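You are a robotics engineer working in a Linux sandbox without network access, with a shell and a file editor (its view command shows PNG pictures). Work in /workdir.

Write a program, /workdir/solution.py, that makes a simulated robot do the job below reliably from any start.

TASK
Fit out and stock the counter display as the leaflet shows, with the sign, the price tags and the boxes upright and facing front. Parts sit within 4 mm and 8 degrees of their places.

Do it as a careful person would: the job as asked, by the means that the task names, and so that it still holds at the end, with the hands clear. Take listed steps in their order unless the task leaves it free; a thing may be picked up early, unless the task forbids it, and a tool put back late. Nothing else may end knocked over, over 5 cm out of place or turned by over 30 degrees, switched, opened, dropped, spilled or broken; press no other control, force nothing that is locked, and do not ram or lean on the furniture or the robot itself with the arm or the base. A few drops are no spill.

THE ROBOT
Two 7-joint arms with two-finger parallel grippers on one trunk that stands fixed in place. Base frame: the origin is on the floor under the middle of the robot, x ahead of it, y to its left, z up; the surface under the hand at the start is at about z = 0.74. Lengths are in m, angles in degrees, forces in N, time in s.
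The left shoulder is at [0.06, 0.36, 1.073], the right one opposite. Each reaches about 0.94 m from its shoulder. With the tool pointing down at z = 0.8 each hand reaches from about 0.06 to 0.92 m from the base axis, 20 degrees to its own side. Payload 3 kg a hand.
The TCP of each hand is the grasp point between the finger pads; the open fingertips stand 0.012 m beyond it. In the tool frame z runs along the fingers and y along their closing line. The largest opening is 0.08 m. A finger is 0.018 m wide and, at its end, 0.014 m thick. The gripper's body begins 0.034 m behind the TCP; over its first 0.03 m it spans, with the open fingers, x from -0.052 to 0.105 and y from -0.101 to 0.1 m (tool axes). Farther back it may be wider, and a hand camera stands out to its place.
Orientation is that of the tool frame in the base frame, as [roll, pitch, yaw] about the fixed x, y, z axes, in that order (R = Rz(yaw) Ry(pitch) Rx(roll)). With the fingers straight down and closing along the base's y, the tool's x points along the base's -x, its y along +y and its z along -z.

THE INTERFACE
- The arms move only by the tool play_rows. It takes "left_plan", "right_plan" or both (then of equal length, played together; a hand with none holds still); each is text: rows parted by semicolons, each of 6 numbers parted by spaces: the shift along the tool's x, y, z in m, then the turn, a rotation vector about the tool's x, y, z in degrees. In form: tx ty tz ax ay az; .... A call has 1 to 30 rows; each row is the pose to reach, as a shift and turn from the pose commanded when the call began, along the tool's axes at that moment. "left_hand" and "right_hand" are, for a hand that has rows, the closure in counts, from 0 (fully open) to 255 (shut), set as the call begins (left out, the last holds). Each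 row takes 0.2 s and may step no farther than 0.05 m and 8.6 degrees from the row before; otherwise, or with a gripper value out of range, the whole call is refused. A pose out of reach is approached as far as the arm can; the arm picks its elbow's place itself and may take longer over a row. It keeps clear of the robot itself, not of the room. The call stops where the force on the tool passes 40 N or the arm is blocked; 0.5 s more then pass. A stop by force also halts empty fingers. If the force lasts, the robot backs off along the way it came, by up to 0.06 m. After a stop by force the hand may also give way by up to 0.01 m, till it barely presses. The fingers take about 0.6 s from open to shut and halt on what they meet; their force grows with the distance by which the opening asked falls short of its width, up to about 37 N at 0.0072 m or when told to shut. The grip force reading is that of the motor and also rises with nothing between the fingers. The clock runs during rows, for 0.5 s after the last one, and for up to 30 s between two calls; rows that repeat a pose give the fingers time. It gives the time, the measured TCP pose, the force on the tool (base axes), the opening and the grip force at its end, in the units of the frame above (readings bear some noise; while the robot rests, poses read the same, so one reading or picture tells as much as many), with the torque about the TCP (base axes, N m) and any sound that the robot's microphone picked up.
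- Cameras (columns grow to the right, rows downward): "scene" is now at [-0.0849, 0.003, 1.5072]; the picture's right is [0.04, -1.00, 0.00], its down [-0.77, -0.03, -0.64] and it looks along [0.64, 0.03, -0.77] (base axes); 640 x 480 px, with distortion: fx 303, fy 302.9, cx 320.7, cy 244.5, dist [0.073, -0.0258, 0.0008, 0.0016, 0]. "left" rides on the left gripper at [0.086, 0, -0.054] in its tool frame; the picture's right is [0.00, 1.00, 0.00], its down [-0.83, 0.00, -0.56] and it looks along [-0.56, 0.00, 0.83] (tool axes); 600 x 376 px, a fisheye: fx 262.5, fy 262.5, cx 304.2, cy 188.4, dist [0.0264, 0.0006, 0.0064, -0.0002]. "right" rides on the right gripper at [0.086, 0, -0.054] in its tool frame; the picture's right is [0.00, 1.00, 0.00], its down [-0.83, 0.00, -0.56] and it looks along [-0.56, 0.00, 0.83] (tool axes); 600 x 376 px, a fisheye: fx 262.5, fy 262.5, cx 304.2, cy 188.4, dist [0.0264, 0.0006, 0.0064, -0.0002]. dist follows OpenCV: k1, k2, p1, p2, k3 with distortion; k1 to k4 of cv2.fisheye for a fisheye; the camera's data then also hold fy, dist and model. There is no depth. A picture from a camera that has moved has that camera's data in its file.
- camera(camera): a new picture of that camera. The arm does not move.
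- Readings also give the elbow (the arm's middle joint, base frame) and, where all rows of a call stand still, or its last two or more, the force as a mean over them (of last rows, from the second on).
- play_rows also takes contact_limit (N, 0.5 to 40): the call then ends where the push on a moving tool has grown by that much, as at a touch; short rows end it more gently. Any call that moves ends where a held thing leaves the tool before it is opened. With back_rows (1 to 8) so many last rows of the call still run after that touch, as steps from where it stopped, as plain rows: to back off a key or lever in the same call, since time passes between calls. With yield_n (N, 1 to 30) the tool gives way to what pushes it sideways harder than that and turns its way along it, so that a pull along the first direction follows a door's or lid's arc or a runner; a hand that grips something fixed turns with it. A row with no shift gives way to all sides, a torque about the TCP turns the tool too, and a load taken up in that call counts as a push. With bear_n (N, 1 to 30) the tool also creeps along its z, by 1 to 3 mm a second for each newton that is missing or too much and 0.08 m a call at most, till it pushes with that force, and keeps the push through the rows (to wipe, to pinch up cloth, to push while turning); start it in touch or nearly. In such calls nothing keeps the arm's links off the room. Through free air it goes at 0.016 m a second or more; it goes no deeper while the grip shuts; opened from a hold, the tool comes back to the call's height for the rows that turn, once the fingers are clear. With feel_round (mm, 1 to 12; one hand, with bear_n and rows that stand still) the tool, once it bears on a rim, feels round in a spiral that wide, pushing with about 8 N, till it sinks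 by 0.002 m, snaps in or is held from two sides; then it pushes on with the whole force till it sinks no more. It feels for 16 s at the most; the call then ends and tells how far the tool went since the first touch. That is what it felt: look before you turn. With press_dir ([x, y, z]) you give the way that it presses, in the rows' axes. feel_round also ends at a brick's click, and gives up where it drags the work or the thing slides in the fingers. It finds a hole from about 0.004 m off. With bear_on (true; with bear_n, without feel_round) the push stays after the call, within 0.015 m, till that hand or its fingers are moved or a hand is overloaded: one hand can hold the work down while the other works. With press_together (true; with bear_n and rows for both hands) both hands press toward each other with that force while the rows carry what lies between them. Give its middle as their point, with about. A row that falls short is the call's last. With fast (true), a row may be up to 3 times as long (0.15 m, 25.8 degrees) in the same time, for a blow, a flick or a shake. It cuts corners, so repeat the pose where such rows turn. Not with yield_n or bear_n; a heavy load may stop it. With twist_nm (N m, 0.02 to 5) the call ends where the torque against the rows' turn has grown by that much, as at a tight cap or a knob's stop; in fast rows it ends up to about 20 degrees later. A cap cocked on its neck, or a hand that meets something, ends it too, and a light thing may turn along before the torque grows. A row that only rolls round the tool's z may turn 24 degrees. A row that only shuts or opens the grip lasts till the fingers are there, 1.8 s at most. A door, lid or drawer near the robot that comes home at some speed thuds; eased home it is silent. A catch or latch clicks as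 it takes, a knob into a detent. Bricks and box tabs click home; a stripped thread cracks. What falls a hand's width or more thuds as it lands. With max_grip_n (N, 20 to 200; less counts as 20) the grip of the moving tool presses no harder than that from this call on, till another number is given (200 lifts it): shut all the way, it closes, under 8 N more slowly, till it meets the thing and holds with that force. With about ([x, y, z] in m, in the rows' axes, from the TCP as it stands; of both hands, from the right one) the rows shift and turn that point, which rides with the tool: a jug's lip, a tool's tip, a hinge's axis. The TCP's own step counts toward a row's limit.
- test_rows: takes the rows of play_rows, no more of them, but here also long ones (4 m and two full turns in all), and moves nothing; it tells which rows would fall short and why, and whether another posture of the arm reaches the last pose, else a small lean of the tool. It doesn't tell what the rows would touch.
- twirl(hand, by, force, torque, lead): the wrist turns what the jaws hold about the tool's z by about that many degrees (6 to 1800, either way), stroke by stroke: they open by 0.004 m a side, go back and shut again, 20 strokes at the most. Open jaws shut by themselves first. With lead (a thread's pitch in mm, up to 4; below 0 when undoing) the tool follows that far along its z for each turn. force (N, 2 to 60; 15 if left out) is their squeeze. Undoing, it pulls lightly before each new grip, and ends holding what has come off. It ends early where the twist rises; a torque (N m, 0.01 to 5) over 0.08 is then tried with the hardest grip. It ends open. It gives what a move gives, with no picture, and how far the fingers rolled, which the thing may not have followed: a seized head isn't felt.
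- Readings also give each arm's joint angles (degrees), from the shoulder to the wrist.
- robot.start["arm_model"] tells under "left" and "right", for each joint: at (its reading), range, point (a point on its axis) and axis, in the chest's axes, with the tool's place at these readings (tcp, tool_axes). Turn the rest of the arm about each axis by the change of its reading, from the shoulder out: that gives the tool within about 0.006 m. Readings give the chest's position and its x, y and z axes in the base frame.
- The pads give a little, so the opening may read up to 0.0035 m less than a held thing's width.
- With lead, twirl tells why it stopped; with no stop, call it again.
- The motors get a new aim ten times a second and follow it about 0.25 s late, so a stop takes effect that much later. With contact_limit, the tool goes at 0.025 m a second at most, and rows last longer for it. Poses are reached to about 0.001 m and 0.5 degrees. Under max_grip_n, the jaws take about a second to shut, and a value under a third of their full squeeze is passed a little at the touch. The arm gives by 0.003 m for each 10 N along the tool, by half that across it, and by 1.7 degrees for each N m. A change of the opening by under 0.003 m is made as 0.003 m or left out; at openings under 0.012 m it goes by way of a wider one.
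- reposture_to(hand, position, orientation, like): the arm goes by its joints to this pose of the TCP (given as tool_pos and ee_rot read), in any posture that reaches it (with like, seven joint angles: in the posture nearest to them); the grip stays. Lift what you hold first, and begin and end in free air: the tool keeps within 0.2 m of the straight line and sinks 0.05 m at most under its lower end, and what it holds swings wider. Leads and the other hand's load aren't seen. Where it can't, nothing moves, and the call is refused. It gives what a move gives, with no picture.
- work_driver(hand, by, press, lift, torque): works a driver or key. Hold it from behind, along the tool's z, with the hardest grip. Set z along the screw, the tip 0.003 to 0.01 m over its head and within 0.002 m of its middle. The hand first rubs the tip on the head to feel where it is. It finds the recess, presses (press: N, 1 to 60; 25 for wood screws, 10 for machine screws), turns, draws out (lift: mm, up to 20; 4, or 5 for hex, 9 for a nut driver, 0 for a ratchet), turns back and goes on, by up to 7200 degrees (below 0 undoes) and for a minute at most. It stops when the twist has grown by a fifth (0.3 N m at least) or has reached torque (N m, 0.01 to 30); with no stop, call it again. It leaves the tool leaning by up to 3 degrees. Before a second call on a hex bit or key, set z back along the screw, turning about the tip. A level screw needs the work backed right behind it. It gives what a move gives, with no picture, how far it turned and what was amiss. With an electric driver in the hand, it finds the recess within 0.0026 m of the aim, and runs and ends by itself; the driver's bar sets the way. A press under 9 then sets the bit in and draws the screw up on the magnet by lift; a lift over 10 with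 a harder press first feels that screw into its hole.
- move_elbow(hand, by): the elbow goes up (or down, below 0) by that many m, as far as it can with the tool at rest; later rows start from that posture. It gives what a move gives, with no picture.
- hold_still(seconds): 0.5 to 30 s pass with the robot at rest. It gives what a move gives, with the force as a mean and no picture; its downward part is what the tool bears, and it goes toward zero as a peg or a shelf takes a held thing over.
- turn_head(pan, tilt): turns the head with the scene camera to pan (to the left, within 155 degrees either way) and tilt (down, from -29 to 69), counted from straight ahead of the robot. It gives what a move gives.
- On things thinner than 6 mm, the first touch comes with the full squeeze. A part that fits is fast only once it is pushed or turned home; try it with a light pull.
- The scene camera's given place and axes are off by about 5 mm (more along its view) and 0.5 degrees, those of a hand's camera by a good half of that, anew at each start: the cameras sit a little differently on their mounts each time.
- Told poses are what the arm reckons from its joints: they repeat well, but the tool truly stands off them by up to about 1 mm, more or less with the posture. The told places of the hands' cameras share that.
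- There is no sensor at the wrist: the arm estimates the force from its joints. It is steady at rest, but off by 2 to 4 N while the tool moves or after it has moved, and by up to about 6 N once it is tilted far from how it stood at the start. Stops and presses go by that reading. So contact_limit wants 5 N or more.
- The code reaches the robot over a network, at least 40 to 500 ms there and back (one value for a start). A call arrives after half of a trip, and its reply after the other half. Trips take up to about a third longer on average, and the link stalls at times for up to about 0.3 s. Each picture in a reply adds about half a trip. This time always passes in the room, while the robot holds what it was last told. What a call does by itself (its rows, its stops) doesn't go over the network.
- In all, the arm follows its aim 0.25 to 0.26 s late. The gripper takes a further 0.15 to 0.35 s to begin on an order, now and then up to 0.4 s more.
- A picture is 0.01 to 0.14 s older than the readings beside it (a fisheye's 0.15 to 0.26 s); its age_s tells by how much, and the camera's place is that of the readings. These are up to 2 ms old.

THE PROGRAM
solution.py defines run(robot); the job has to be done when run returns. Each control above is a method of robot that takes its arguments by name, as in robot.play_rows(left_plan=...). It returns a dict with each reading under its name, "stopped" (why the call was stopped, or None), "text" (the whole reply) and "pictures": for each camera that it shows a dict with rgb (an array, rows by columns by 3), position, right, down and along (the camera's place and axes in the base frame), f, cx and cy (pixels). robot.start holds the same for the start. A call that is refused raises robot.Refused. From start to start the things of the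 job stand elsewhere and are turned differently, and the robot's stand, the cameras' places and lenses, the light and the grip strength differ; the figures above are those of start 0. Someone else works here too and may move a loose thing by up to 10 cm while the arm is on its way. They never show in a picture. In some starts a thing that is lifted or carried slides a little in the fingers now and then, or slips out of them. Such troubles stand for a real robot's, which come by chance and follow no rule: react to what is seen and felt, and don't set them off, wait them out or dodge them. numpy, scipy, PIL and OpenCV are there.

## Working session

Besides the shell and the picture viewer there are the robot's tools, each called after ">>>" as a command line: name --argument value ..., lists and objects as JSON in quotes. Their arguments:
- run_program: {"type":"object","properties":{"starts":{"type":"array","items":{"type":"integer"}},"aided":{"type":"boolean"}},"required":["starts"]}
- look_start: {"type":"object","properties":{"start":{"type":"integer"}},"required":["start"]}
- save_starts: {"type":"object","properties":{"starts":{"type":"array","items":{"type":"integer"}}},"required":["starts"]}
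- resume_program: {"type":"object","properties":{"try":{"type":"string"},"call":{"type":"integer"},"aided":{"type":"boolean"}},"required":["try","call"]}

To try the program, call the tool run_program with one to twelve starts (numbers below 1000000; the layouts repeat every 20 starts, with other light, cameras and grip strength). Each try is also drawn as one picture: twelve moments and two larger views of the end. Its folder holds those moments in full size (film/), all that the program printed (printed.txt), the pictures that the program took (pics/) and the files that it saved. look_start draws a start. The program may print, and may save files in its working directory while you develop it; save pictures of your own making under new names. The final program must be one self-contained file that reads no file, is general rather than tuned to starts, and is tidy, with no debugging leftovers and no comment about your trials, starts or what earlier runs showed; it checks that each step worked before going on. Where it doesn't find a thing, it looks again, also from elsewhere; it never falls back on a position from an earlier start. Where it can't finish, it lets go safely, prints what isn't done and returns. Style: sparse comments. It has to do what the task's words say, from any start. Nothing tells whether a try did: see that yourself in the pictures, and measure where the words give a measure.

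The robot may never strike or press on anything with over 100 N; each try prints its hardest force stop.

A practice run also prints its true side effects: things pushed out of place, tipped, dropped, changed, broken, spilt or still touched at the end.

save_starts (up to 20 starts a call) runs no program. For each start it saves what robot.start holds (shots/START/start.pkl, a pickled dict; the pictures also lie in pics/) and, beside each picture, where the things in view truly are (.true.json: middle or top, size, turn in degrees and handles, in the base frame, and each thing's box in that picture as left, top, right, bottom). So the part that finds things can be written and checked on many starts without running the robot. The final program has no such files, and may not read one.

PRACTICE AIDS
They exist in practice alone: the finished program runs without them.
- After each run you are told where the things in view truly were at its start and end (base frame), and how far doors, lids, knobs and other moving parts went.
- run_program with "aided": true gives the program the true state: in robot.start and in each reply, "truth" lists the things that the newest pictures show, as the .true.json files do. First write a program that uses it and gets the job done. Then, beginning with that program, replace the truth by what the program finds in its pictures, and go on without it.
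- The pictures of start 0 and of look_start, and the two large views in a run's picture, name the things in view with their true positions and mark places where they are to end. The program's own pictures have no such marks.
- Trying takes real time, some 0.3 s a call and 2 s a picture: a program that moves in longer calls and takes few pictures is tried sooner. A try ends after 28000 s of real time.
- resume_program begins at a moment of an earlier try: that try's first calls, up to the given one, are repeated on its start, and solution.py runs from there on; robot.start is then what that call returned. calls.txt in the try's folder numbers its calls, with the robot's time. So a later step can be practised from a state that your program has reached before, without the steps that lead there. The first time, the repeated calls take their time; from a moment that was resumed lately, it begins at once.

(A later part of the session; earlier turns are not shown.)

```bash
cd /workdir; cat src/p3_plan.py
```

```text
# ---------------------------------------------------------------- reach and clearance

RULED_OUT = 40


class Arm:
    """One arm's kinematics, with the elbow kept up."""

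    def __init__(self, start, hand):
        model = start['arm_model'][hand]
        chest = frame(start['chest position'], np.array(start['chest axes']).T)
        self.points = apply(chest, model['point'])
        self.axes = unit(np.array(model['axis']) @ chest[:3, :3].T)
        self.home = chest @ frame(model['tcp'], np.array(model['tool_axes']).T)
        self.zero = np.array(model['at']) * DEG
        self.low, self.high = (np.array(model['range']) + [6, -6]).T * DEG
        self.low[3] = 36 * DEG
        self.low[2] = self.high[2] = 0
        self.neighbour = apply(chest, start['arm_model'][other(hand)]['point'][0])
        self.squeeze = 30

    def forward(self, q):
        T, points, axes = np.tile(np.eye(4), (len(q), 1, 1)), [], []
        for point, axis, angle in zip(self.points, self.axes, (q - self.zero).T):
            points.append(T[:, :3, :3] @ point + T[:, :3, 3])
            axes.append(T[:, :3, :3] @ axis)
            R = Rotation.from_rotvec(np.outer(angle, axis)).as_matrix()
            T = T @ frames(point - R @ point, R)
        return T @ self.home, np.stack(points, 1), np.stack(axes, 1)

    def bearings(self, T):
        """The direction from the shoulder to the wrist, and the tool's twist from it."""
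        wrist = T[:, :3, 3] - 0.207 * T[:, :3, 2] - self.points[0]
        bearing, M = np.arctan2(wrist[:, 1], wrist[:, 0]), T @ DOWN
        return bearing, np.arctan2(M[:, 1, 0] - M[:, 0, 1], M[:, 0, 0] + M[:, 1, 1]) - bearing

    def solve(self, T):
        """Joint angles that come nearest to each pose, and by how much they miss it."""
        (bearing, twist), (_, twist0) = self.bearings(T), self.bearings(self.home[None])
        q = np.tile(np.array([0, 25, 0, 100, 0, 55, 0]) * DEG, (len(T), 1))
        q[:, 0] = self.axes[0, 2] * bearing
        middle = (self.low[6] + self.high[6]) / 2
        q[:, 6] = (self.zero[6] + self.axes[6, 2] * (twist - twist0) - middle + np.pi) % (2 * np.pi) - np.pi + middle
        q = q.clip(self.low, self.high)
        for _ in range(16):
            at, points, axes = self.forward(q)
            swing = Rotation.from_matrix(T[:, :3, :3] @ at[:, :3, :3].transpose(0, 2, 1)).as_rotvec()
            error = np.c_[T[:, :3, 3] - at[:, :3, 3], swing]
            J = np.concatenate([np.cross(axes, at[:, None, :3, 3] - points), axes], 2)
            free = np.ones(q.shape)
            for _ in range(2):
                K = J * free[..., None]
                step = np.linalg.solve(K @ K.transpose(0, 2, 1) + 3e-4 * np.eye(7), K @ error[..., None])[..., 0]
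                free[((q <= self.low) & (step <= 0)) | ((q >= self.high) & (step >= 0))] = 0
            q = (q + step / np.maximum(abs(step).max(1, keepdims=True) / 0.35, 1)).clip(self.low, self.high)
        return q, norm(error * [1, 1, 1, 0.2, 0.2, 0.2], axis=1)

    def strain(self, T):
        """A cost for postures near the end of the arm's reach, the end of a joint's travel or the other arm."""
        q, miss = self.solve(T)
        room = np.minimum(q - self.low, self.high - q)[:, [1, 4, 5, 6]].min(1) / DEG
        cost = 3 * ramp(q[:, 3] / DEG, 65, 36) ** 2 + 3 * ramp(room, 20, 0) ** 2 + 3 * ramp(abs(q[:, 4]) / DEG, 40, 130)
        apart = np.min([norm((T[:, :3, 3] - back * T[:, :3, 2] - self.neighbour)[:, :2], axis=1) for back in (0, 0.2)], 0)
        cost += 3 * ramp(apart, 0.35, 0.27) + RULED_OUT * (apart < 0.27)
        cost += 7 * ramp(q[:, 3] / DEG, 45, 36) + ramp(q[:, 3] / DEG, 150, 168)
        return cost + (miss > 0.7 * MM) * (RULED_OUT + 300 * miss)


FAN = np.array([[0, np.cos(a), np.sin(a)] for a in np.arange(9, 180, 9) * DEG])


def clearance(poses, solids, obstacles):
    """For each pose, a lower bound of the gap between unrotated solids carried at it and the obstacles."""
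    centres, halves = np.array([s.pose[:3, 3] for s in solids]), np.array([s.half for s in solids])
    size = (norm(centres, axis=1) + norm(halves, axis=1)).max()
    gap = np.full(len(poses), 0.1)
    for obstacle in obstacles:
        T = inv(obstacle.pose) @ poses
        R = T[:, :3, :3]
        apart = abs(centres @ R.transpose(0, 2, 1) + T[:, None, :3, 3]) - halves @ abs(R).transpose(0, 2, 1)
        near = (apart - obstacle.half).max(2).min(1) < gap
        near &= norm(np.maximum(abs(T[:, :3, 3]) - obstacle.half, 0), axis=1) < size + gap
        if not near.any():
            continue
        T, R = T[near], R[near]
        own = R.transpose(0, 2, 1)
        fixed = np.r_[np.eye(3), FAN] if obstacle.round else np.eye(3)
        crossed = unit(np.cross(own[:, :, None], np.eye(3)).reshape(-1, 9, 3))
        n = np.concatenate([np.broadcast_to(fixed, (len(T), *fixed.shape)), own, crossed], 1)
        if obstacle.round:
            width = abs(n[..., 0]) * obstacle.half[0] + norm(n[..., 1:], axis=2) * obstacle.half[1]
        else:
            width = abs(n) @ obstacle.half
        width = width + (norm(n, axis=2) < 0.5)
        m = n @ R
        apart = abs(m @ centres.T + n @ T[:, :3, 3:]) - abs(m) @ halves.T - width[..., None]
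        gap[near] = np.minimum(gap[near], apart.max(1).min(1))
    return gap


def raised(T, height):
    return shift(z=height) @ T


# ---------------------------------------------------------------- choosing grasps

# pick and grip: the tool's pose in the thing's frame, taking and setting down; wide and slack: the
# openings for that; release: where the thing is let go, just over its seat if the fingers lack room.
Grasp = namedtuple('Grasp', 'cost hand side thing pick grip release wide slack')


def grip_poses(along, height, side, lean, roll):
    spin = turns('x', roll)
    centres = (spin[:, :, 2] * height[:, None] + np.outer(along, [1, 0, 0])) * MM
    return frames(centres, spin @ turns('y', lean)) @ turn('z', side) @ DOWN


def grasp_bounds(kind, bold=False):
    """Limits in mm and degrees of: along, height, lean, roll, roll at the pick, drop, miss to the side."""
    a, _, c = np.array(kind.half) / MM
    if kind.form == 'roll':
        roll, drop, miss = (55, 24, 19) if bold else (45, 11, 9)
        return np.array([[13 - a, a - 13], [3, 6], [-45, 45], [-roll, roll], [-35, 35], [0, drop], [-miss, miss]])
    height, drop = ([c - 22, c - 8], 0) if kind.form == 'plate' else ([c - 20, c - 3], 22)
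    return np.array([[11 - a, a - 11], height, [-60, 60], [0, 0], [0, 0], [0, drop], [0, 0]])


def lift_height(kind):
    """How far a thing must rise to be clear of its holder or cradle."""
    return (42 if kind == SIGN else 27) * MM


def tightness(gap, enough, least):
    """A cost that grows as a gap falls under enough mm, and rules it out under least."""
    gap = gap / MM
    return 4 * np.maximum((enough - gap) / (enough - least), 0) ** 1.5 + RULED_OUT * (gap < least)


def best_opening(tools, openings, obstacles, enough):
    """Of the openings, widest first, the one that leaves the fingers most room, with its cost."""
    costs = np.array([tightness(clearance(tools, fingers(w), obstacles), enough, -1) + 0.3 * k
                      for k, w in enumerate(openings)])
    return costs.min(0), openings[costs.argmin(0)]


def place_costs(arm, kind, goal, side, X, obstacles):
    along, height, lean, roll, _, drop, miss = X.T
    a, width, c = kind.half[0], 2 * kind.half[1], kind.half[2]
    grips = grip_poses(along, height, side, lean, roll)
    release = np.tile(goal, (len(X), 1, 1))
    release[:, :3, 3] += (np.outer(drop, [0, 0, 1]) + np.outer(miss, goal[:3, 1])) * MM
    tools, bare = release @ grips, grip_poses(along, height, side, lean, 0 * roll)
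    end = inv(bare @ CAMERA) @ [a if side else -a, 0, c, 1]
    cost = 2 * (along * MM / a) ** 2 + (lean / 30) ** 2 + abs(lean) / 30 + (roll / 40) ** 2 + abs(roll) / 80
    cost += drop / 30 + 0.1 * abs(height - (4.5 if kind.form == 'roll' else c / MM - 22))
    if kind.form == 'roll':
        cost += drop / 11 + abs(miss) / 8 + 2 * ramp(drop, 11, 24) + 2 * ramp(abs(miss), 9, 19) + RULED_OUT * (abs(miss) > drop)
    if kind == SILVER:  # heavy enough to pivot in a weak grip far from its middle
        cost += 6 * ramp(abs(along) / arm.squeeze, 2.8, 3.1)
    # On letting go the jaws swing wide for a moment. A roll that they nudge rolls back, a box stays off its place.
    cost += (12 if kind == BOX else 1) * ramp(clearance(tools, fingers(width + 14 * MM), obstacles), 2 * MM, -3 * MM)
    cost += 2.5 * ramp(np.arctan2(-end[:, 1], end[:, 2]) / DEG, 20, 36)
    cost += tightness(clearance(bare, PALM + WRIST, [Thing(kind, np.eye(4)).solid]), 12, 6)
    cost += tightness(clearance(tools, PALM + WRIST, obstacles), 14, 2.5)
    slacks = width + np.array([14, 9] if kind.form == 'plate' else [10, 6, 2.5]) * MM
    tight, slack = best_opening(tools, slacks, obstacles, 3)
    above = raised(tools, lift_height(kind) + 8 * MM)
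    cost += tight + tightness(clearance(above, hand_solids(width), obstacles), 3, 0)
    return cost + np.maximum(arm.strain(tools), arm.strain(above)), grips, release, slack


def pick_costs(arm, thing, side, flip, X, obstacles):
    kind = thing.kind
    picks = turn('z', flip) @ grip_poses(X[:, 0], X[:, 1], side, X[:, 2], X[:, 4])
    tools = thing.pose @ picks
    wides = 2 * kind.half[1] + np.array([26, 16] if kind.form == 'plate' else [26, 16, 10, 6, 3]) * MM
    cost, wide = best_opening(tools, wides, obstacles, 6)
    cost += tightness(clearance(tools, PALM + WRIST, obstacles), 14, 2.5) + abs(X[:, 4]) / 30
    cost += 2 * norm(tools[:, :2, 3] - arm.points[0, :2], axis=1)
    return cost + np.maximum(arm.strain(tools), arm.strain(raised(tools, lift_height(kind) + 8 * MM))), picks, wide


def search_grasps(arms, things, goal, obstacles, failed, bold):
    """Yields a grasp for each promising hand and side, improved by random search."""
    kind, effort = things[0].kind, 3 if bold else 1
    low, high = grasp_bounds(kind, bold).T
    around = obstacles(things[0] if len(things) == 1 else None)
    seeds = []
    for (hand, arm), side in product(arms.items(), (0, 180)):
        near = [t for t in things if norm(t.pose[:3, 3] - arm.points[0]) < 1.05]
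        if not near:
            continue
        X = RANDOM.uniform(low, high, (effort * (1200 if kind.form == 'roll' else 300), len(low)))
        X[:, 2:] *= RANDOM.choice([0, 1], X[:, 2:].shape, p=[0.35, 0.65])
        X[:, 5] = np.maximum(X[:, 5], abs(X[:, 6]))
        cost, options = place_costs(arm, kind, goal, side, X, around)[0], []
        order = np.argsort(cost)[:40 * effort]
        for thing, flip in product(near, flips(kind)):
            total = cost[order] + pick_costs(arm, thing, side, flip, X[order], obstacles(thing))[0]
            options.append((total.min(), hand, side, thing, flip, X[order[np.argsort(total)[:4 * effort]]]))
        seeds.append(min(options, key=lambda s: s[0]))
    least = min([seed[0] for seed in seeds], default=0)
    for first, hand, side, thing, flip, X in seeds:
        if least < 5 and first > 1.5 * least + 2 + 3 * len(failed):
            continue
        for size in np.geomspace(0.12, 0.015, 3 + 2 * effort):
            mutants = np.repeat(X, 30, 0)
            mutants += RANDOM.normal(size=mutants.shape) * (RANDOM.random(mutants.shape) < 0.5) * size * (high - low)
            X = np.r_[X, mutants.clip(low, high)]
            cost, grips, release, slack = place_costs(arms[hand], kind, goal, side, X, around)
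            more, picks, wide = pick_costs(arms[hand], thing, side, flip, X, obstacles(thing))
            order = np.argsort(cost + more)
            X, k = X[order[:4 * effort]], order[0]
        cost = cost[k] + more[k] + 3 * failed.count((hand, side))
        yield Grasp(cost, hand, side, thing, picks[k], grips[k], release[k], wide[k], slack[k])


def end_grasps(arms, thing, goal, obstacles, failed):
    """Yields grasps that take a toppled tag by its two ends, at a slant from which it can be stood at goal."""
    height, slant, back = RANDOM.uniform((-10, -70, -4), (26, 70, 20), (3000, 3)).T
    edge = grid([0], [0], np.linspace(-1, 1, 59) * thing.kind.half[2] / MM)
    for (hand, arm), side in product(arms.items(), (90, -90)):
        grips = frames(np.outer(height, [0, 0, MM]), turns('x', slant)) @ turn('z', side) @ DOWN
        grips[:, :3, 3] -= grips[:, :3, 2] * back[:, None] * MM
        on_pad = (abs((edge - grips[:, None, :3, 3]) @ grips[:, :3, :3] - [0, 0, 3.5 * MM])[..., ::2] < 8.5 * MM).all(2).sum(1)
        cost = 8 * ramp(on_pad, 15, 0) + RULED_OUT * (on_pad < 3) + abs(height - 16) / 10 + (slant / 40) ** 2
        for pose in (thing.pose, goal):
            tools = pose @ grips
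            cost += tightness(clearance(tools, fingers(OPEN), obstacles), 4, 1)
            cost += tightness(clearance(tools, PALM + WRIST, obstacles + [Thing(thing.kind, pose).solid]), 10, 2.5)
        best = np.argsort(cost)[:200]
        cost = cost[best] + arm.strain(thing.pose @ grips[best]) + arm.strain(goal @ grips[best])
        grip = grips[best[cost.argmin()]]
        yield Grasp(cost.min() + 3 * failed.count((hand, side)), hand, side, thing, grip, grip, goal, OPEN, OPEN)


def choose_grasp(arms, things, goal, obstacles, failed=()):
    """The best way to take one of the things to goal, or None. obstacles(thing) lists all but that thing."""
    found = []
    if things[0].toppled and things[0].kind in TAGS.values():
        found += end_grasps(arms, things[0], goal, obstacles(things[0]), failed)
    else:
        for bold in (False, True):
            if not any(grasp.cost < 7 for grasp in found):
                found += search_grasps(arms, things, goal, obstacles, failed, bold)
    return min((grasp for grasp in found if grasp.cost < RULED_OUT), key=lambda grasp: grasp.cost, default=None)


def choose_press(arms, box, obstacles):
    """A hand and its pose with the fingertips, SPAN apart, on top of the box; None if neither gets there."""
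    choices = np.array(list(product(range(-45, 46, 9), range(-24, 25, 8), (90, -90))))
    top = raised(level(box.pose), box.kind.half[2])
    tools = np.array([top @ shift(along * MM) @ turn('x', roll) @ shift(z=12 * MM) @ turn('z', side) @ DOWN
                      for along, roll, side in choices])
    cost = abs(choices[:, :2]) @ [0.03, 0.1] + tightness(clearance(tools, hand_solids(SPAN), obstacles), 14, 4)
    costs = {hand: cost + arm.strain(tools) for hand, arm in arms.items()}
    hand = min(costs, key=lambda hand: costs[hand].min())
    return (hand, tools[costs[hand].argmin()]) if costs[hand].min() < RULED_OUT else None
```

```bash
cd /workdir; cat src/p4_body.py; cat src/p5_room.py
```

```text
# ---------------------------------------------------------------- moving and looking

class Setback(Exception):
    """A step went wrong; another attempt may still succeed."""


def twist(T):
    """The tool's turn about the vertical, in degrees from DOWN."""
    M = T @ DOWN
    return np.arctan2(M[1, 0] - M[0, 1], M[0, 0] + M[1, 1]) / DEG


def paced(path, stride, swing=7 * DEG):
    """Poses along a path, a stride or a swing apart at most, easing in and out."""
    steps = [offset(A, B) for A, B in zip(path, path[1:])]
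    effort = np.cumsum([0] + [max(norm(d[:3]) / stride, norm(d[3:]) / swing) + 1e-9 for d in steps])
    if effort[-1] > 3 and stride > 0.01:
        shares = np.r_[0.3, 0.7, np.ones(int(np.ceil(effort[-1])) - 2), 0.7, 0.3]
    else:
        shares = np.ones(int(np.ceil(effort[-1])))
    marks = np.interp(np.cumsum(shares) / shares.sum() * effort[-1], effort, np.arange(len(path)))
    return [path[k] @ nudge(steps[k] * (m - k)) for m, k in zip(marks, np.minimum(marks.astype(int), len(steps) - 1))]


class Body:
    """The robot's controls in terms of poses."""

    def __init__(self, robot):
        self.robot, self.reading = robot, robot.start
        self.arms = {hand: Arm(robot.start, hand) for hand in HANDS}
        self.mounts = {hand: np.eye(4) for hand in HANDS}
        self.biases = {hand: np.zeros(3) for hand in HANDS}
        self.whites = {}
        self.lenses = {hand: View(robot.start['pictures'][hand], hand=hand, opening=OPEN) for hand in HANDS}

    def call(self, control, **arguments):
        try:
            self.reading = {**self.reading, **getattr(self.robot, control)(**arguments)}
        except self.robot.Refused as refusal:
            raise Setback(f'{control} was refused ({refusal})')
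        return self.reading

    def tool(self, hand):
        """The tool's pose, in agreement with the told place of its camera."""
        R = Rotation.from_euler('xyz', self.reading[hand + '_ee_rot'], degrees=True).as_matrix()
        return frame(self.reading[hand + '_tool_pos'] + self.biases[hand], R)

    def opening(self, hand):
        return self.reading[hand + '_opening']

    def look(self, camera):
        picture = self.call('camera', camera=camera)['pictures'][camera]
        if camera == 'scene':
            return View(picture)
        view = View(picture, self.mounts[camera], self.whites.get(camera), camera, self.opening(camera))
        self.biases[camera] += 0.4 * (view.tool - self.tool(camera))[:3, 3].clip(-1.5 * MM, 1.5 * MM)
        return view

    def play(self, hand, poses, opening=None, rest=2, **options):
        """Goes through the poses and rests; tells why the move was stopped, or None."""
        poses = list(poses) + [poses[-1]] * rest
        if opening is not None:
            options[hand + '_hand'] = int(round(255 * np.clip(1 - opening / OPEN, 0, 1)))
        for chunk in np.array_split(poses, int(np.ceil(len(poses) / 22))):
            rows = [offset(self.tool(hand), T) / [1, 1, 1, DEG, DEG, DEG] for T in chunk]
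            options[hand + '_plan'] = '; '.join(' '.join(f'{x:.5f}' for x in row) for row in rows)
            if self.call('play_rows', **options)['stopped']:
                return self.reading['stopped']
            if differ(self.tool(hand), chunk[-1], 15, 5):
                return f'the {hand} arm fell short'
        return None

    def follow(self, hand, path, stride):
        stopped = self.play(hand, paced(path, stride))
        if stopped:
            raise Setback(stopped)

    def line(self, hand, *poses, stride=0.01):
        self.follow(hand, [self.tool(hand), *poses], stride)

    def settle(self, hand, pose):
        for _ in range(3):
            if not differ(self.tool(hand), pose, 0.35, 0.2):
                break
            self.line(hand, pose)

    def feel(self, hand, pose, limit, stride=2.5 * MM):
        """Creeps toward pose until a touch; tells how far short it stopped."""
        self.play(hand, paced([self.tool(hand), pose], stride), rest=1, contact_limit=limit)
        return norm(self.tool(hand)[:3, 3] - pose[:3, 3])

    def grip(self, hand, opening):
        self.play(hand, [self.tool(hand)], opening, rest=5)

    def reaches(self, hand, pose):
        return self.arms[hand].strain(pose[None])[0] < RULED_OUT

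    def route(self, hand, goal, obstacles, load):
        """A path to goal by way of the joints, no higher than the obstacles ask."""
        arm, start, best = self.arms[hand], self.tool(hand), None
        for height in (0, 0.9, 0.95, 1.0, 1.05, 1.1, 1.15, 1.2):
            ups = [raised(T, max(height - T[2, 3], 0)) for T in (start, goal)]
            stops = arm.solve(np.array([start, blend(start, ups[0], 0.5), *ups, blend(goal, ups[1], 0.5), goal]))[0]
            q = np.concatenate([np.linspace(a, b, int(abs(b - a).max() / (2 * DEG)) + 2) for a, b in zip(stops, stops[1:])])
            path = arm.forward(q)[0]
            gap = clearance(path, hand_solids(self.opening(hand)), obstacles)
            if load:
                gap = np.minimum(gap, clearance(path @ load.pose, [load._replace(pose=np.eye(4))], obstacles))
            gone = np.cumsum(np.r_[0, norm(np.diff(path[:, :3, 3], axis=0), axis=1)])
            wanted = np.minimum(np.minimum(gap[0] + 0.15 * gone, gap[-1] + 0.15 * (gone[-1] - gone)), 0.025)
            lack = (wanted - gap).max()
            if best is None or lack < best[0] - 1 * MM:
                best = lack, [start, *path[1:-1], goal], gap.min() - min(gap[0], gap[-1], 0)
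            if lack < 2 * MM:
                break
        if best[2] < -1 * MM:
            raise Setback('there is no free way')
        return best[1]

    def travel(self, hand, goal, obstacles, load=None):
        """Moves through free air, holding load (a solid in the tool's frame) if there is one."""
        self.follow(hand, self.route(hand, goal, obstacles, load), 0.042)

    def untwist(self, hand):
        """Brings a drifted elbow back up; call it in free air."""
        if abs(self.reading[hand + '_joint angles'][2]) > 25:
            like = self.arms[hand].solve(self.tool(hand)[None])[0][0] / DEG
            with suppress(Setback):
                self.call('reposture_to', hand=hand, position=list(self.reading[hand + '_tool_pos']),
                          orientation=list(self.reading[hand + '_ee_rot']), like=like.tolist())
                self.call('hold_still', seconds=1)  # the arm still sways, and pictures lag behind

    def vantages(self, hand, centre, points, distance, yaw, asides, obstacles, shun):
        """Tool poses from which the camera sees the points, preferably not from the eye shun, as (cost, pose)."""
        poses, costs = [], []
        for dyaw, tilt, slant, aside, far in product([0, 180] + both([25, 50, 90, 135]), (0, 15, -15, -30),
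                                                     (23, 35), asides, (1, 1.3)):
            T = turn('z', yaw + dyaw) @ turn('y', tilt) @ DOWN
            ray = unit(np.array([-np.sin(slant * DEG), aside, np.cos(slant * DEG)]))
            poses.append(shift(*centre) @ T @ shift(*(-far * distance * ray - CAMERA[:3, 3])))
            costs.append(abs(dyaw) / 60 + abs(tilt) / 20 + (slant - 23) / 20 + 3 * (far - 1) + 0.5 * asides.index(aside))
        poses = np.array(poses)
        costs = costs + self.arms[hand].strain(poses) + tightness(clearance(poses, hand_solids(OPEN), obstacles), 50, 20)
        if shun is not None:
            costs += 6 * ramp(norm((poses @ CAMERA)[:, :3, 3] - shun, axis=1), 0.12, 0.04)
        lens, found = self.lenses[hand], []
        for k in np.argsort(costs)[:40]:
            if costs[k] < min([RULED_OUT] + [cost for cost, _ in found]):
                lens.pose = poses[k] @ CAMERA
                found.append((costs[k] + 10 * (1 - lens.shows(points, obstacles).mean()), poses[k]))
        return found


# ---------------------------------------------------------------- what is where

PARK = {'left': shift(0.32, 0.62, 1.15) @ DOWN, 'right': shift(0.32, -0.62, 1.15) @ DOWN}
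FURNITURE = [block(0, 2000, -1500, 1500, 700, 748), block(1040, 2000, -1500, 1500, 700, 2000)]
RASTER = grid((400, 680), (0, 250, -250, 500, -500), [TABLE / MM + 30])
GROUPS = ((RED,), (GREEN,), (SILVER,), (BOX,), (SIGN, DIVIDER, *TAGS.values()))


def rim_points(thing):
    a, b, c = np.array(thing.kind.half) / MM
    return apply(thing.pose, grid(np.linspace(-a, a, 5), both([b + 1]), [12 if thing.kind.form == 'roll' else c + 1]))


def overlap(a, b):
    return clearance(a.pose[None], [Solid(np.eye(4), np.array(a.kind.half) * [0.9, 0.6, 0.6])], [b.solid])[0] < 0


class Room:
    """What is known of the things on the table, and the ways to find out more."""

    def __init__(self, body, kit):
        self.body, self.kit = body, kit
        self.display, self.fixtures, self.rack, self.things = None, list(FURNITURE), [], []
        self.dropped = {}

    def obstacles(self, but=None):
        display = [] if self.display is None else placed(self.display, DISPLAY)
        rack = self.rack if but and but.toppled else []
        return self.fixtures + display + rack + [t.solid for t in self.things if t is not but]

    def blockers(self, thing):
        return self.obstacles(thing) + (holder(thing) if thing.kind.form == 'plate' and not thing.toppled else [])

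    def missing(self, kind):
        return self.kit.count(kind) - sum(t.kind == kind for t in self.things)

    def on_display(self, pose):
        return (abs(apply(inv(self.display), pose[:3, 3]))[:2] < BASE[0].half[:2]).all()

    def park(self, hand):
        if differ(self.body.tool(hand), PARK[hand], 20, 10):
            self.body.travel(hand, PARK[hand], self.obstacles())
            self.body.untwist(hand)

    def go(self, hand, pose):
        self.park(other(hand))
        self.body.travel(hand, pose, self.obstacles())

    def overviews(self):
        """Pictures of the table from the head, with the hands out of the way."""
        for pan in (0, 25, -25):
            for hand in HANDS:
                self.park(hand)
            self.body.call('turn_head', pan=pan, tilt=50)
            yield self.body.look('scene')

    def look_at(self, centre, points, distance, hands=HANDS, yaw=0, asides=(0,), shun=None):
        body = self.body
        choices = [(cost + 2 * norm(centre - body.arms[hand].points[0]), hand, pose) for hand in hands
                   for cost, pose in body.vantages(hand, centre, points, distance, yaw, asides, self.obstacles(), shun)]
        if not choices:
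            raise Setback('there is no place to look from')
        _, hand, pose = min(choices, key=lambda c: c[0])
        self.go(hand, pose)
        body.untwist(hand)
        if body.opening(hand) < OPEN - 4 * MM:
            body.grip(hand, OPEN)
        return body.look(hand)

    def look_closely(self, thing, hands, yaw, shun=None):
        """A picture of one thing from above and, unless it is a roll, a little from its front."""
        front = np.sign((turn('z', yaw) @ DOWN)[:3, 1] @ thing.pose[:3, 1]) or 1
        asides = {'plate': (0.4, -0.4), 'box': (0.5, -0.5), 'roll': (0, 0.3, -0.3)}[thing.kind.form]
        top = raised(thing.pose, thing.kind.half[2] * 0.7)[:3, 3]
        distance = 0.155 + 0.7 * thing.kind.half[0]
        return self.look_at(top, rim_points(thing), distance, hands, yaw, [a * front for a in asides], shun)

    def survey(self):
        scene = next(self.overviews())
        for _, pose in spot_leaflet(scene)[:1]:
            self.fixtures += placed(pose, [LEAFLET._replace(half=LEAFLET.half + 0.015)])
        for kind in (SIGN, DIVIDER, BOX, SILVER, RED, GREEN):
            self.things += self.glimpse(scene, kind)[:self.missing(kind)]
        self.find_display(scene)
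        for kinds in GROUPS:
            rough = [t for t in self.things if t.kind in kinds]
            if rough:
                centre = np.median([t.pose[:3, 3] for t in rough], 0) - np.array([0.03, 0, 0.02]) * (SIGN in kinds)
                points = np.concatenate([rim_points(t) for t in rough])
                view = self.look_at(centre, np.r_[[centre], points[norm(points - centre, axis=1) < 0.3]], 0.33)
                self.things = [t for t in self.things if t not in rough]
                for kind in kinds:
                    self.detect(view, kind, centre, 0.28)
        dev('survey', self)  #DEV
        for kinds in GROUPS[::-1]:
            clues = [t.pose[:3, 3] for t in self.things if t.kind in kinds]
            for kind in kinds:
                while self.missing(kind) and self.search(kind, clues and [np.mean(clues, 0)]):
                    pass
        self.rack = [s for t in self.things if t.kind.form == 'plate' for s in holder(t)]

    def find_display(self, *scenes):
        """Measures the display, and with it the hand cameras; what stands on it moves along with it."""
        known = [] if self.display is None else [self.display]
        riders = [(t, inv(pose) @ t.pose) for pose in known for t in self.things if self.on_display(t.pose)]
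        points = grid((-220, -110, 0, 110, 220), (-150, 0, 150), [120])

        def assume(pose):
            self.display = pose
            for thing, seat in riders:
                thing.pose = pose @ seat

        spotted = (pose for scene in chain(scenes, self.overviews()) for _, pose in spot_display(scene)[:2])
        for rough in chain(known, spotted):
            assume(rough)
            views = [self.look_at(apply(rough, (0, 0, 0.05)), apply(rough, points), 0.31, [hand], side * yaw)
                     for hand, side in zip(HANDS, (1, -1)) for yaw in (20, -45, -110)]
            if not any(rough is pose for pose in known):
                for _, pose in spot_display(views[1], rough)[:1]:
                    assume(pose)
            fit, mounts = calibrate(views, self.display, [t.solid for t in self.things])
            dev('calibrated', self, fit)  #DEV
            if fit.support > 0.5:
                assume(fit.pose)
                self.body.mounts = mounts
                self.body.whites = {h: np.median([v.white for v in views if v.hand == h], 0) for h in HANDS}
                return
        raise Setback('the display was not found')

    def glimpse(self, scene, kind):
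        """Rough places of things of this kind that aren't known yet."""
        found = [Thing(kind, pose) for _, pose in spot(scene, kind, (0.55, 0, footing(kind)), 0.8, 4 * MM)]
        return [t for t in found if not any(known.kind == kind and overlap(t, known) for known in self.things)]

    def detect(self, view, kind, centre, extent):
        """Adds the missing things of this kind that the picture shows; tells whether there were any."""
        found, before = [], len(self.things)
        for score, pose in spot(view, kind, (*centre[:2], footing(kind)), extent, 2 * MM):
            thing = Thing(kind, pose)
            fit = fit_thing([view], thing, self.blockers(thing), spread(10, 10, 0.3, 0, 0, 5))
            in_sight = view.shows(rim_points(thing), self.obstacles()).mean() > 0.45
            if in_sight and fit.support > max(0.55, 0.22 / score) and fit.count > 15:
                away = fit.pose[0, 1 if kind.form == 'plate' else 0] > 0
                found.append((score * fit.support, Thing(kind, fit.pose @ turn('z', 0 if away else 180))))
        for _, thing in sorted(found, key=lambda f: -f[0]):
            if self.missing(kind) and not any(overlap(thing, known) for known in self.things):
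                self.things.append(thing)
        return len(self.things) > before

    def scan(self, kind, centre, yaw):
        with suppress(Setback):
            view = self.look_at(centre, centre + grid((-100, 0, 100), (-100, 0, 100), [40]), 0.3, yaw=yaw)
            dev('note', self, 'scan', kind.name, str(centre.round(2)))  #DEV
            return self.detect(view, kind, centre, 0.28)
        return False

    def hunt(self, kind, origin):
        """Looks from three sides for a plate that fell from origin, however it lies; tells whether it turned up."""
        ceiling = TABLE + (0.13 if self.on_display(origin) else 0.03)
        centre, first = np.r_[origin[:2, 3], (TABLE + ceiling) / 2], RANDOM.uniform(-20, 20)
        points = centre + grid((-60, 0, 60), (-60, 0, 60), [20])
        views = [self.look_at(centre, points, 0.24, yaw=first + yaw) for yaw in (0, 100, -100)]
        things = [Thing(kind, pose) for pose in spot_fallen(views, kind, origin, ceiling)]
        starts = shift(z=-8 * MM), shift(z=-18 * MM)
        fits = [refit(views, thing, self.blockers(thing), spread(5, 5, 5, 8, 5, 5), starts) for thing in things]
        fit = max(enumerate(fits), key=lambda f: f[1].support + 0.3 * f[1].ends - 0.01 * f[0])[1]
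        thing = Thing(kind, fit.pose)
        dev('hunt', self, views[0], thing, fit)  #DEV
        if not thing.toppled and any(self.detect(view, kind, centre, 0.1) for view in views):
            return True
        if kind in TAGS.values() and thing.toppled:
            upside_down = any(faces_backward(view, thing, self.blockers(thing)) for view in views)
        else:
            upside_down = thing.pose[2, 2] < 0
        thing.pose = thing.pose @ turn('x', 180 * upside_down)
        known = any(t.kind == kind and overlap(t, thing) for t in self.things)
        if fit.support > 0.7 and fit.ends > 0.55 and fit.count > 60 and not known:
            self.things.append(thing)
        return thing in self.things

    def search(self, kind, clues=()):
        """Looks from one place after another for a missing thing; tells whether it turned up."""
        with suppress(Setback):
            if kind in self.dropped and self.hunt(kind, self.dropped[kind]):
                return True
        glimpses = (t.pose[:3, 3] for scene in self.overviews() for t in self.glimpse(scene, kind)[:2])
        spots = chain(product(clues, (60, -60, 0)), ((centre, 0) for centre in chain(glimpses, RASTER)))
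        return any(self.scan(kind, centre, yaw) for centre, yaw in spots)

    def recover(self, thing, last_seen):
        self.things.remove(thing)
        if thing.kind.form == 'plate':
            self.dropped[thing.kind] = last_seen
        self.search(thing.kind, [np.r_[last_seen[:2, 3], footing(thing.kind)]])

    def confirm(self, thing, hands, yaw):
        """Corrects a thing's pose by a close look, or by two where one leaves doubt; tells whether it is there."""
        views, blockers = [self.look_closely(thing, hands, yaw)], self.blockers(thing)
        least = 0.42 if thing.kind.form == 'roll' else 0.55
        fit = fit_thing(views, thing, blockers, spread(4, 4, 0.5, 0, 0.5, 3))
        dev('measure', self, views[0], thing, fit)  #DEV
        if fit.support < least + 0.15 or fit.ends < 0.5 or differ(thing.pose, fit.pose, 2.8, 3):
            views.append(self.look_closely(thing, HANDS, yaw, views[0].eye))
            flat = Thing(thing.kind, raised(level(thing.pose), -abs(thing.pose[2, 0]) * thing.kind.half[0]))
            skews = [shift(x * MM) for x in (-6, 6)] + [shift(y=y * MM) @ turn('z', a) for y in (-8, 8) for a in (-4, 0, 4)]
            fit = refit(views, thing if thing.toppled else flat, blockers, spread(6, 6, 0.5, 0, 0.3, 4), skews)
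            if fit.support < 0.8:
                tips = [tipped(thing.kind, end, degrees) for end in (-1, 1) for degrees in (4, 8, 13, 19)]
                raked = refit(views, flat, blockers, spread(6, 6, 3, 2, 3, 4), tips)
                if raked.support > fit.support + 0.12 and raked.pose[2, 3] > flat.pose[2, 3] - 1.5 * MM:
                    fit = raked
            dev('again', self, views[1], thing, fit)  #DEV
        singly = (fit_thing([view], Thing(thing.kind, fit.pose), blockers, spread(1, 1, 0.3, 0, 0, 0), (3, 2, 2)) for view in views)
        if not any(f.support > least and f.ends > 0.45 for f in chain([fit], singly)):
            self.recover(thing, thing.pose)
            return False
        thing.pose = fit.pose
        if 180 not in flips(thing.kind) and any(faces_backward(view, thing, blockers) for view in views):
            dev('note', self, 'BACKWARD')  #DEV
            thing.pose = thing.pose @ turn('x' if thing.toppled else 'z', 180)
        return True
```

```bash
cd /workdir; cat src/p6_job.py
```

```text
# ---------------------------------------------------------------- the job

# Where a hand holds a thing up, and where the other hand then looks at it from the side.
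SHOW = {hand: shift(0.42, s * 0.13, 1.16) @ DOWN for hand, s in zip(HANDS, (1, -1))}
PEER = {hand: shift(0.42, s * 0.06, 1.17) @ turn('z', -s * 90) @ turn('y', -40) @ DOWN for hand, s in zip(HANDS, (1, -1))}
DITHERS = [shift(y=y * MM) for y in (0, 1.5, -1.5, 3, -3)]


class DisplayMoved(Setback):
    pass


class Stuck(Exception):
    """The job can't go on."""


def withdrawn(tool, kind, distance):
    return tool @ shift(z=-distance) if kind.form == 'roll' else raised(tool, distance)


class Carry:
    """One thing, from the fingers' closing on it till they let go."""

    def __init__(self, room, grasp):
        self.room, self.body, self.grasp = room, room.body, grasp
        self.hand, self.thing, self.kind = grasp.hand, grasp.thing, grasp.thing.kind
        self.clear, self.dithers = lift_height(self.kind) + 8 * MM, cycle(DITHERS)
        self.display = room.display
        self.body.grip(self.hand, 0)
        self.body.arms[self.hand].squeeze = max(self.body.reading[self.hand + '_grasp_force'], 15)
        self.grip = inv(self.thing.pose) @ self.body.tool(self.hand)
        self.across = abs(grasp.pick[:3, 1]).argmax()
        self.grip[self.across, 3] = grasp.pick[self.across, 3]
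        self.first_grip, self.first_view = self.grip, self.body.look(self.hand)
        dev('gripped', room, self.first_view, self.thing, self.grip)  #DEV

    @property
    def held(self):
        return self.body.opening(self.hand) > 0.8 * self.kind.half[1]

    @property
    def pose(self):
        return self.body.tool(self.hand) @ inv(self.grip)

    def check(self):
        if not self.held:
            raise Setback('the fingers are empty')

    def headroom(self, tool):
        """How high over this pose the thing is clear even if it has slid down, as far as the arm reaches."""
        heights = self.clear + np.array([45, 30, 15]) * MM
        return next((h for h in heights if self.body.reaches(self.hand, raised(tool, h))), self.clear)

    def rise(self):
        tool = self.body.tool(self.hand)
        self.body.line(self.hand, raised(tool, self.headroom(tool)))
        self.check()

    def bring(self, tool):
        """Carries the thing through free air, leaving room for it to slide."""
        load = Solid(inv(self.grip) @ shift(z=-12 * MM), np.array(self.kind.half) + [0, 0, 12 * MM])
        if self.kind.form == 'roll':
            load = load._replace(pose=inv(self.body.tool(self.hand)) @ raised(level(self.pose), -12 * MM))
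        self.body.travel(self.hand, tool, self.room.obstacles(self.thing), load)
        self.check()

    def watch(self):
        """Takes a picture and notes how the thing now sits in the fingers."""
        view = self.body.look(self.hand)
        self.check()
        if self.across == 0:
            fit = fit_thing([view], Thing(self.kind, self.pose), [], spread(0.5, 2, 2, 3, 0.5, 0.5), (9, 6, 4, 3, 2))
            dev('shown', self.room, view, Thing(self.kind, self.pose), fit)  #DEV
            if fit.support > 0.7:
                self.grip = inv(fit.pose) @ view.tool
        elif self.kind.form == 'plate':
            self.grip = fit_held_plate(view, self.kind, self.grip, spread(4, 1, 0.7, 0.3, 0.7, 0.3))
        else:
            move, match = slide(self.first_view, view, self.kind, self.first_grip)
            dev('slide', self.room, move, match)  #DEV
            if match > 0.6 and differ(np.eye(4), move, 1.5, 1.5):
                self.grip = self.first_grip @ inv(move)
        dev('watch', self.room, view, self.thing, self.grip)  #DEV
        return view

    def show(self):
        """Holds the thing up for the other hand's camera, to see how it sits in the fingers."""
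        body, looker = self.body, other(self.hand)
        self.bring(SHOW[self.hand])
        hand = placed(body.tool(self.hand), hand_solids(body.opening(self.hand)))
        body.travel(looker, PEER[looker], self.room.obstacles(self.thing) + hand)
        starts = [shift(x * MM, 0, z * MM) @ turn('y', pitch) for x, z, pitch in product((0, -9, 9), (0, -8, -16), (0, -9, 9))]
        view = body.look(looker)
        fit = refit([view], Thing(self.kind, self.pose), hand, spread(6, 0.3, 6, 0, 6, 0), starts[1:])
        dev('shown', self.room, view, Thing(self.kind, self.pose), fit)  #DEV
        if fit.support > 0.5:
            self.grip = inv(fit.pose) @ body.tool(self.hand)
            self.first_grip, self.first_view = self.grip, body.look(self.hand)
        self.room.park(looker)

    def sight(self, target):
        """The target as a new picture shows it, if it lies on the display."""
        room = self.room
        if not room.on_display(target):
            return target
        view = self.watch()
        ends = apply(target, np.outer((-1, 1), [self.kind.half[0], 0, 0]) - [0, 0, self.kind.half[2]])
        blockers = [t.solid for t in room.things if t is not self.thing]
        blockers.append(Solid(self.pose, np.array(self.kind.half) + 2 * MM))
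        fit = fit_display(view, room.display, blockers, ends[(ends @ view.tool[:3, 0]).argmax()])
        dev('sight', room, fit)  #DEV
        if fit.support < 0.3:
            raise DisplayMoved('the display is not where it was')
        room.display = room.display @ nudge(offset(room.display, fit.pose) * [0.1, 0.1, 0, 0, 0, 0.1])
        return blend(target, fit.pose @ inv(self.display) @ target, 1 if self.kind.form == 'plate' else 0.6)

    def hover(self, target, height):
        self.body.settle(self.hand, raised(target @ self.grip, height))

    def lower(self, target, height, limit=7):
        """Creeps down till the thing is so high over target; tells how far short a touch stopped it."""
        stride = 2.5 * MM if self.kind.form == 'plate' else 4 * MM
        short = self.body.feel(self.hand, raised(target @ self.grip, height), limit, stride)
        dev('down', self.room, self.hand, self.thing, short)  #DEV
        self.check()
        return short

    def hook(self, aim, rim):
        """Dips one corner of a plate into the slot, slides it to the slot's end and levels it; tells whether it dipped."""
        tilt = tipped(self.kind, 1, 3.5 * MM / self.kind.half[0] / DEG)
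        self.lower(aim @ shift(-3.5 * MM) @ tilt, rim + 4 * MM, 10)
        if self.lower(aim @ shift(-3.5 * MM) @ tilt, rim - 5 * MM, 10) > 3 * MM:
            return False
        self.lower(aim @ shift(2 * MM) @ tilt, rim - 5 * MM, 10)
        self.lower(aim @ shift(2 * MM), rim - 6 * MM, 10)
        return True

    def insert(self, aim, target):
        """Lowers a plate into its slot, corner first if need be; tells how far short it ended."""
        rim = self.clear - 20 * MM
        if self.lower(aim, rim + 6 * MM) > 3 * MM:
            return self.clear
        for straight in [False] if self.kind == SIGN else [True, False, False, False]:
            aim, short = self.sight(target) @ (np.eye(4) if straight else next(self.dithers)), rim
            self.hover(aim, rim + 6 * MM)
            if straight or self.hook(aim, rim):
                short = self.lower(aim, -2 * MM, 10)
                if short > 4.5 * MM:
                    short = self.lower(aim, -2 * MM, 18)
            if not rim - 3 * MM < short < rim + 4.5 * MM:
                break
            self.body.line(self.hand, raised(self.body.tool(self.hand), 8 * MM))
        return short

    def deliver(self, target):
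        """Takes the thing from where it is to target; if it won't go down there, looks at the grip and tries again."""
        if not self.held or abs(self.body.opening(self.hand) - 2 * self.kind.half[self.across]) > 8 * MM:
            raise Setback('the fingers missed it')
        for attempt in range(3):
            self.rise()
            if attempt and self.across:
                self.show()
            elif self.kind.form != 'plate' or self.across == 0:
                self.watch()
            height = self.headroom(target @ self.grip)
            self.bring(raised(target @ self.grip, height))
            aim = self.sight(target)
            self.hover(aim, height)
            short = self.insert(aim, target) if self.kind.form == 'plate' else self.lower(aim, -0.5 * MM)
            if short < (12 if attempt else 6) * MM:
                return
        raise Setback('it does not go into its place')

    def let_go(self, opening):
        self.body.grip(self.hand, opening)
        dev('open', self.room, self.hand, self.thing)  #DEV
        self.body.line(self.hand, withdrawn(self.body.tool(self.hand), self.kind, 35 * MM), stride=0.008)

    def put_back(self):
        """Returns the thing to where it came from, or else sets it down where it is."""
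        if differ(self.pose, self.thing.pose, 2, 10):
            try:
                self.deliver(self.thing.pose)
            except Setback:
                self.body.feel(self.hand, raised(self.body.tool(self.hand), footing(self.kind) - self.pose[2, 3]), 12)
        self.let_go(self.grasp.wide)


class Job:
    def __init__(self, robot):
        self.steps, self.done, self.emptied = leaflet_steps(), {}, []
        self.failed, self.way, self.outlooks = [], None, {}
        self.body = Body(robot)
        self.room = Room(self.body, [place.kind for place in self.steps])

    def stock(self, kind):
        """The things to choose from; a stray one on the display comes first."""
        things = [t for t in self.room.things if t.kind == kind and t not in self.done.values()]
        return [t for t in things if self.room.on_display(t.pose)] or things

    def stopovers(self, kind):
        """Free spots for changing hands or grips: a front cradle, or an emptied slot of the rack."""
        if kind.form == 'plate':
            poses = [t.pose for t in self.emptied if t.kind.half == kind.half]
        else:
            poses = [self.room.display @ seat_pose(kind, x, LOWER[0] - 31, LOWER[1]) for x in (-BAY, BAY)]
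        spots = [Thing(kind, pose) for pose in poses]
        return [spot for spot in spots if not any(overlap(spot, thing) for thing in self.room.things)]

    def plan(self, place):
        """A grasp and the move's goal: the place, or a stopover from which the place is easier to serve."""
        room, arms, kind = self.room, self.body.arms, place.kind
        if not self.stock(kind) and not room.search(kind):
            raise Stuck(f'the {kind.name} was not found')
        things, goal = self.stock(kind), room.display @ place.pose
        grasp = choose_grasp(arms, things, goal, room.obstacles, self.failed)
        cost = grasp.cost if grasp else RULED_OUT
        if cost > 13 and not room.on_display(things[0].pose):
            for stopover in self.stopovers(kind):
                first = choose_grasp(arms, things, stopover.pose, room.obstacles, self.failed)
                second = first and choose_grasp(arms, [stopover], goal, lambda _: room.obstacles(first.thing))
                if second and max(first.cost, second.cost) + 3 < cost:
                    return first, stopover.pose
        if not grasp:
            room.confirm(things[0], HANDS, 0)
            raise Setback('no hand can take it there')
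        return grasp, goal

    def approach(self, place):
        """Brings the open fingers just over a thing for this place, once it is seen to be there."""
        room, body, grasp, doubted = self.room, self.body, None, False
        for _ in range(6):
            if not grasp:
                grasp, goal = self.plan(place)
                dev('grasp', room, place, grasp, goal)  #DEV
            hand, thing, planned, self.way = grasp.hand, grasp.thing, grasp.thing.pose, (grasp.hand, grasp.side)
            if not room.confirm(thing, [hand], twist(planned @ grasp.pick)) or differ(planned, thing.pose, 6, 4):
                grasp, doubted = None, False
                continue
            above = withdrawn(thing.pose @ grasp.pick, thing.kind, thing.kind.half[2] - grasp.pick[2, 3] + 30 * MM)
            body.grip(hand, grasp.wide)
            room.go(hand, above)
            body.settle(hand, above)
            fit = fit_thing([body.look(hand)], thing, room.blockers(thing), spread(1.5, 2, 0.3, 0, 0, 1), (10, 7, 4, 3, 2))
            dev('near', room, None, thing, fit)  #DEV
            if doubted or (fit.support > 0.42 and fit.ends > 0.3 and not differ(thing.pose, fit.pose, 4, 3)):
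                return grasp, goal
            doubted = True
        raise Setback('it is not where it was seen')

    def move(self, place):
        """Carries a thing to this place, or to a stopover on the way."""
        room, body = self.room, self.body
        grasp, goal = self.approach(place)
        hand, thing = grasp.hand, grasp.thing
        above, tool = body.tool(hand), thing.pose @ grasp.pick
        if body.feel(hand, tool, 7, 4 * MM) > 3 * MM:
            body.line(hand, above)
            raise Setback('the fingers met something')
        body.settle(hand, tool)
        if not room.on_display(thing.pose) and not differ(thing.pose, level(thing.pose), 1, 2):
            self.emptied.append(Thing(thing.kind, thing.pose))
        self.outlooks[place.name] = [hand], twist(goal @ grasp.grip)
        carry, target = Carry(room, grasp), grasp.release @ grasp.grip @ inv(grasp.pick)
        try:
            carry.deliver(target)
        except Setback as setback:
            dev('note', room, 'CARRY', str(setback))  #DEV
            body.call('hold_still', seconds=1)
            if carry.held:
                carry.put_back()
            else:
                lost = carry.pose
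                carry.let_go(grasp.slack)
                if norm((lost - goal)[:2, 3]) < 0.04:
                    thing.pose = goal
                else:
                    room.recover(thing, lost)
            raise
        thing.pose = goal
        carry.let_go(grasp.slack)

    def straighten(self, box, place):
        """Presses on a box with the fingertips and drags it to its place; tells whether that could be tried."""
        room, body, foot = self.room, self.body, shift(z=-BOX.half[2])
        here, there = level(box.pose @ foot), level(room.display @ place.pose @ foot)
        drag = offset(here, there) * [1, 1, 0, 1, 1, 1]
        if 'top' in place.name:  # lengthwise it would take the box under it along
            drag[0] = 0
            if not differ(np.eye(4), nudge(drag), 1.6, 2):
                return False
        press = choose_press(body.arms, box, room.obstacles(box))
        if not press:
            return False
        (hand, tool), move = press, here @ nudge(drag) @ inv(here)
        dev('note', room, 'STRAIGHTEN', hand, fmt(drag / UN))  #DEV
        body.grip(hand, SPAN)
        room.go(hand, raised(tool, 25 * MM))
        body.settle(hand, raised(tool, 25 * MM))
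        if body.feel(hand, raised(tool, -4 * MM), 6) < 14 * MM:
            goal = move @ body.tool(hand)
            body.play(hand, [body.tool(hand)], bear_n=8)
            for _ in range(2):
                goal[2, 3] = body.tool(hand)[2, 3]
                body.play(hand, paced([body.tool(hand), goal], 2 * MM, 1.5 * DEG), bear_n=8)
            box.pose = here @ nudge(0.8 * drag) @ inv(foot)
            box.pose[2, 3] = there[2, 3] + BOX.half[2]
        body.line(hand, raised(body.tool(hand), 30 * MM))
        return True

    def inspect(self, place):
        """Takes a close look at this place; tells what thing is in it and by about how many mm it is off."""
        seat, kind = self.room.display @ place.pose, place.kind
        for thing in self.stock(kind):
            if overlap(thing, Thing(kind, seat)):
                if not self.room.confirm(thing, *self.outlooks.get(place.name, (HANDS, 0))):
                    raise Setback('it is not where it was put')
                thing.pose = max((thing.pose @ turn('z', flip) for flip in flips(kind)), key=lambda T: T[:3, 0] @ seat[:3, 0])
                error = offset(seat, thing.pose)
                dev('note', self.room, 'off', fmt(error / UN), vs_truth(kind, seat))  #DEV
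                if kind.form == 'plate':  # it has some play in its slot
                    error[:2] -= error[:2].clip(-1.5 * MM, 1.5 * MM)
                return thing, max(norm(error[:3]) / MM, 0.6 * norm(error[3:]) / DEG)
        return None, np.inf

    def fulfil(self, place):
        """Sees to it that the place is well filled, asking a little less of later attempts."""
        self.done.pop(place.name, None)
        self.failed, drags = [], [3.0, 2.7, 2.4] * (place.kind == BOX)
        for attempt in range(9):
            try:
                thing, error = self.inspect(place)
                if drags and drags[-1] < error < 18 and self.straighten(thing, place):
                    drags.pop()
                elif error > (3.2 if attempt < 4 else 4):
                    self.move(place)
                else:
                    self.done[place.name] = thing
                    return
            except Setback as setback:
                print(f'{place.name}: {setback}')
                dev('note', self.room, 'SETBACK', str(setback))  #DEV
                self.failed.append(self.way)
                if isinstance(setback, DisplayMoved):
                    self.room.find_display()
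        raise Stuck(f'gave up on the {place.name}')

    def work(self):
        """Follows the leaflet. What may have been nudged is checked again before it is covered, or at the end."""
        self.room.survey()
        places = {place.name: place for place in self.steps}
        for place in self.steps:
            self.fulfil(place)
            if place.name == 'box, front':
                self.fulfil(places['box, back'])
        for place in self.steps[:-1]:
            if 'top' in place.name:
                self.fulfil(place)


def run(robot):
    job = Job(robot)
    try:
        job.work()
    except (Setback, Stuck) as reason:
        print('Stopping:', reason)
    for hand in HANDS:
        with suppress(Setback):
            job.room.park(hand)
    left = [place.name for place in job.steps if place.name not in job.done]
    print('Not done: ' + '; '.join(left) if left else 'The display is fitted out and stocked.')
```

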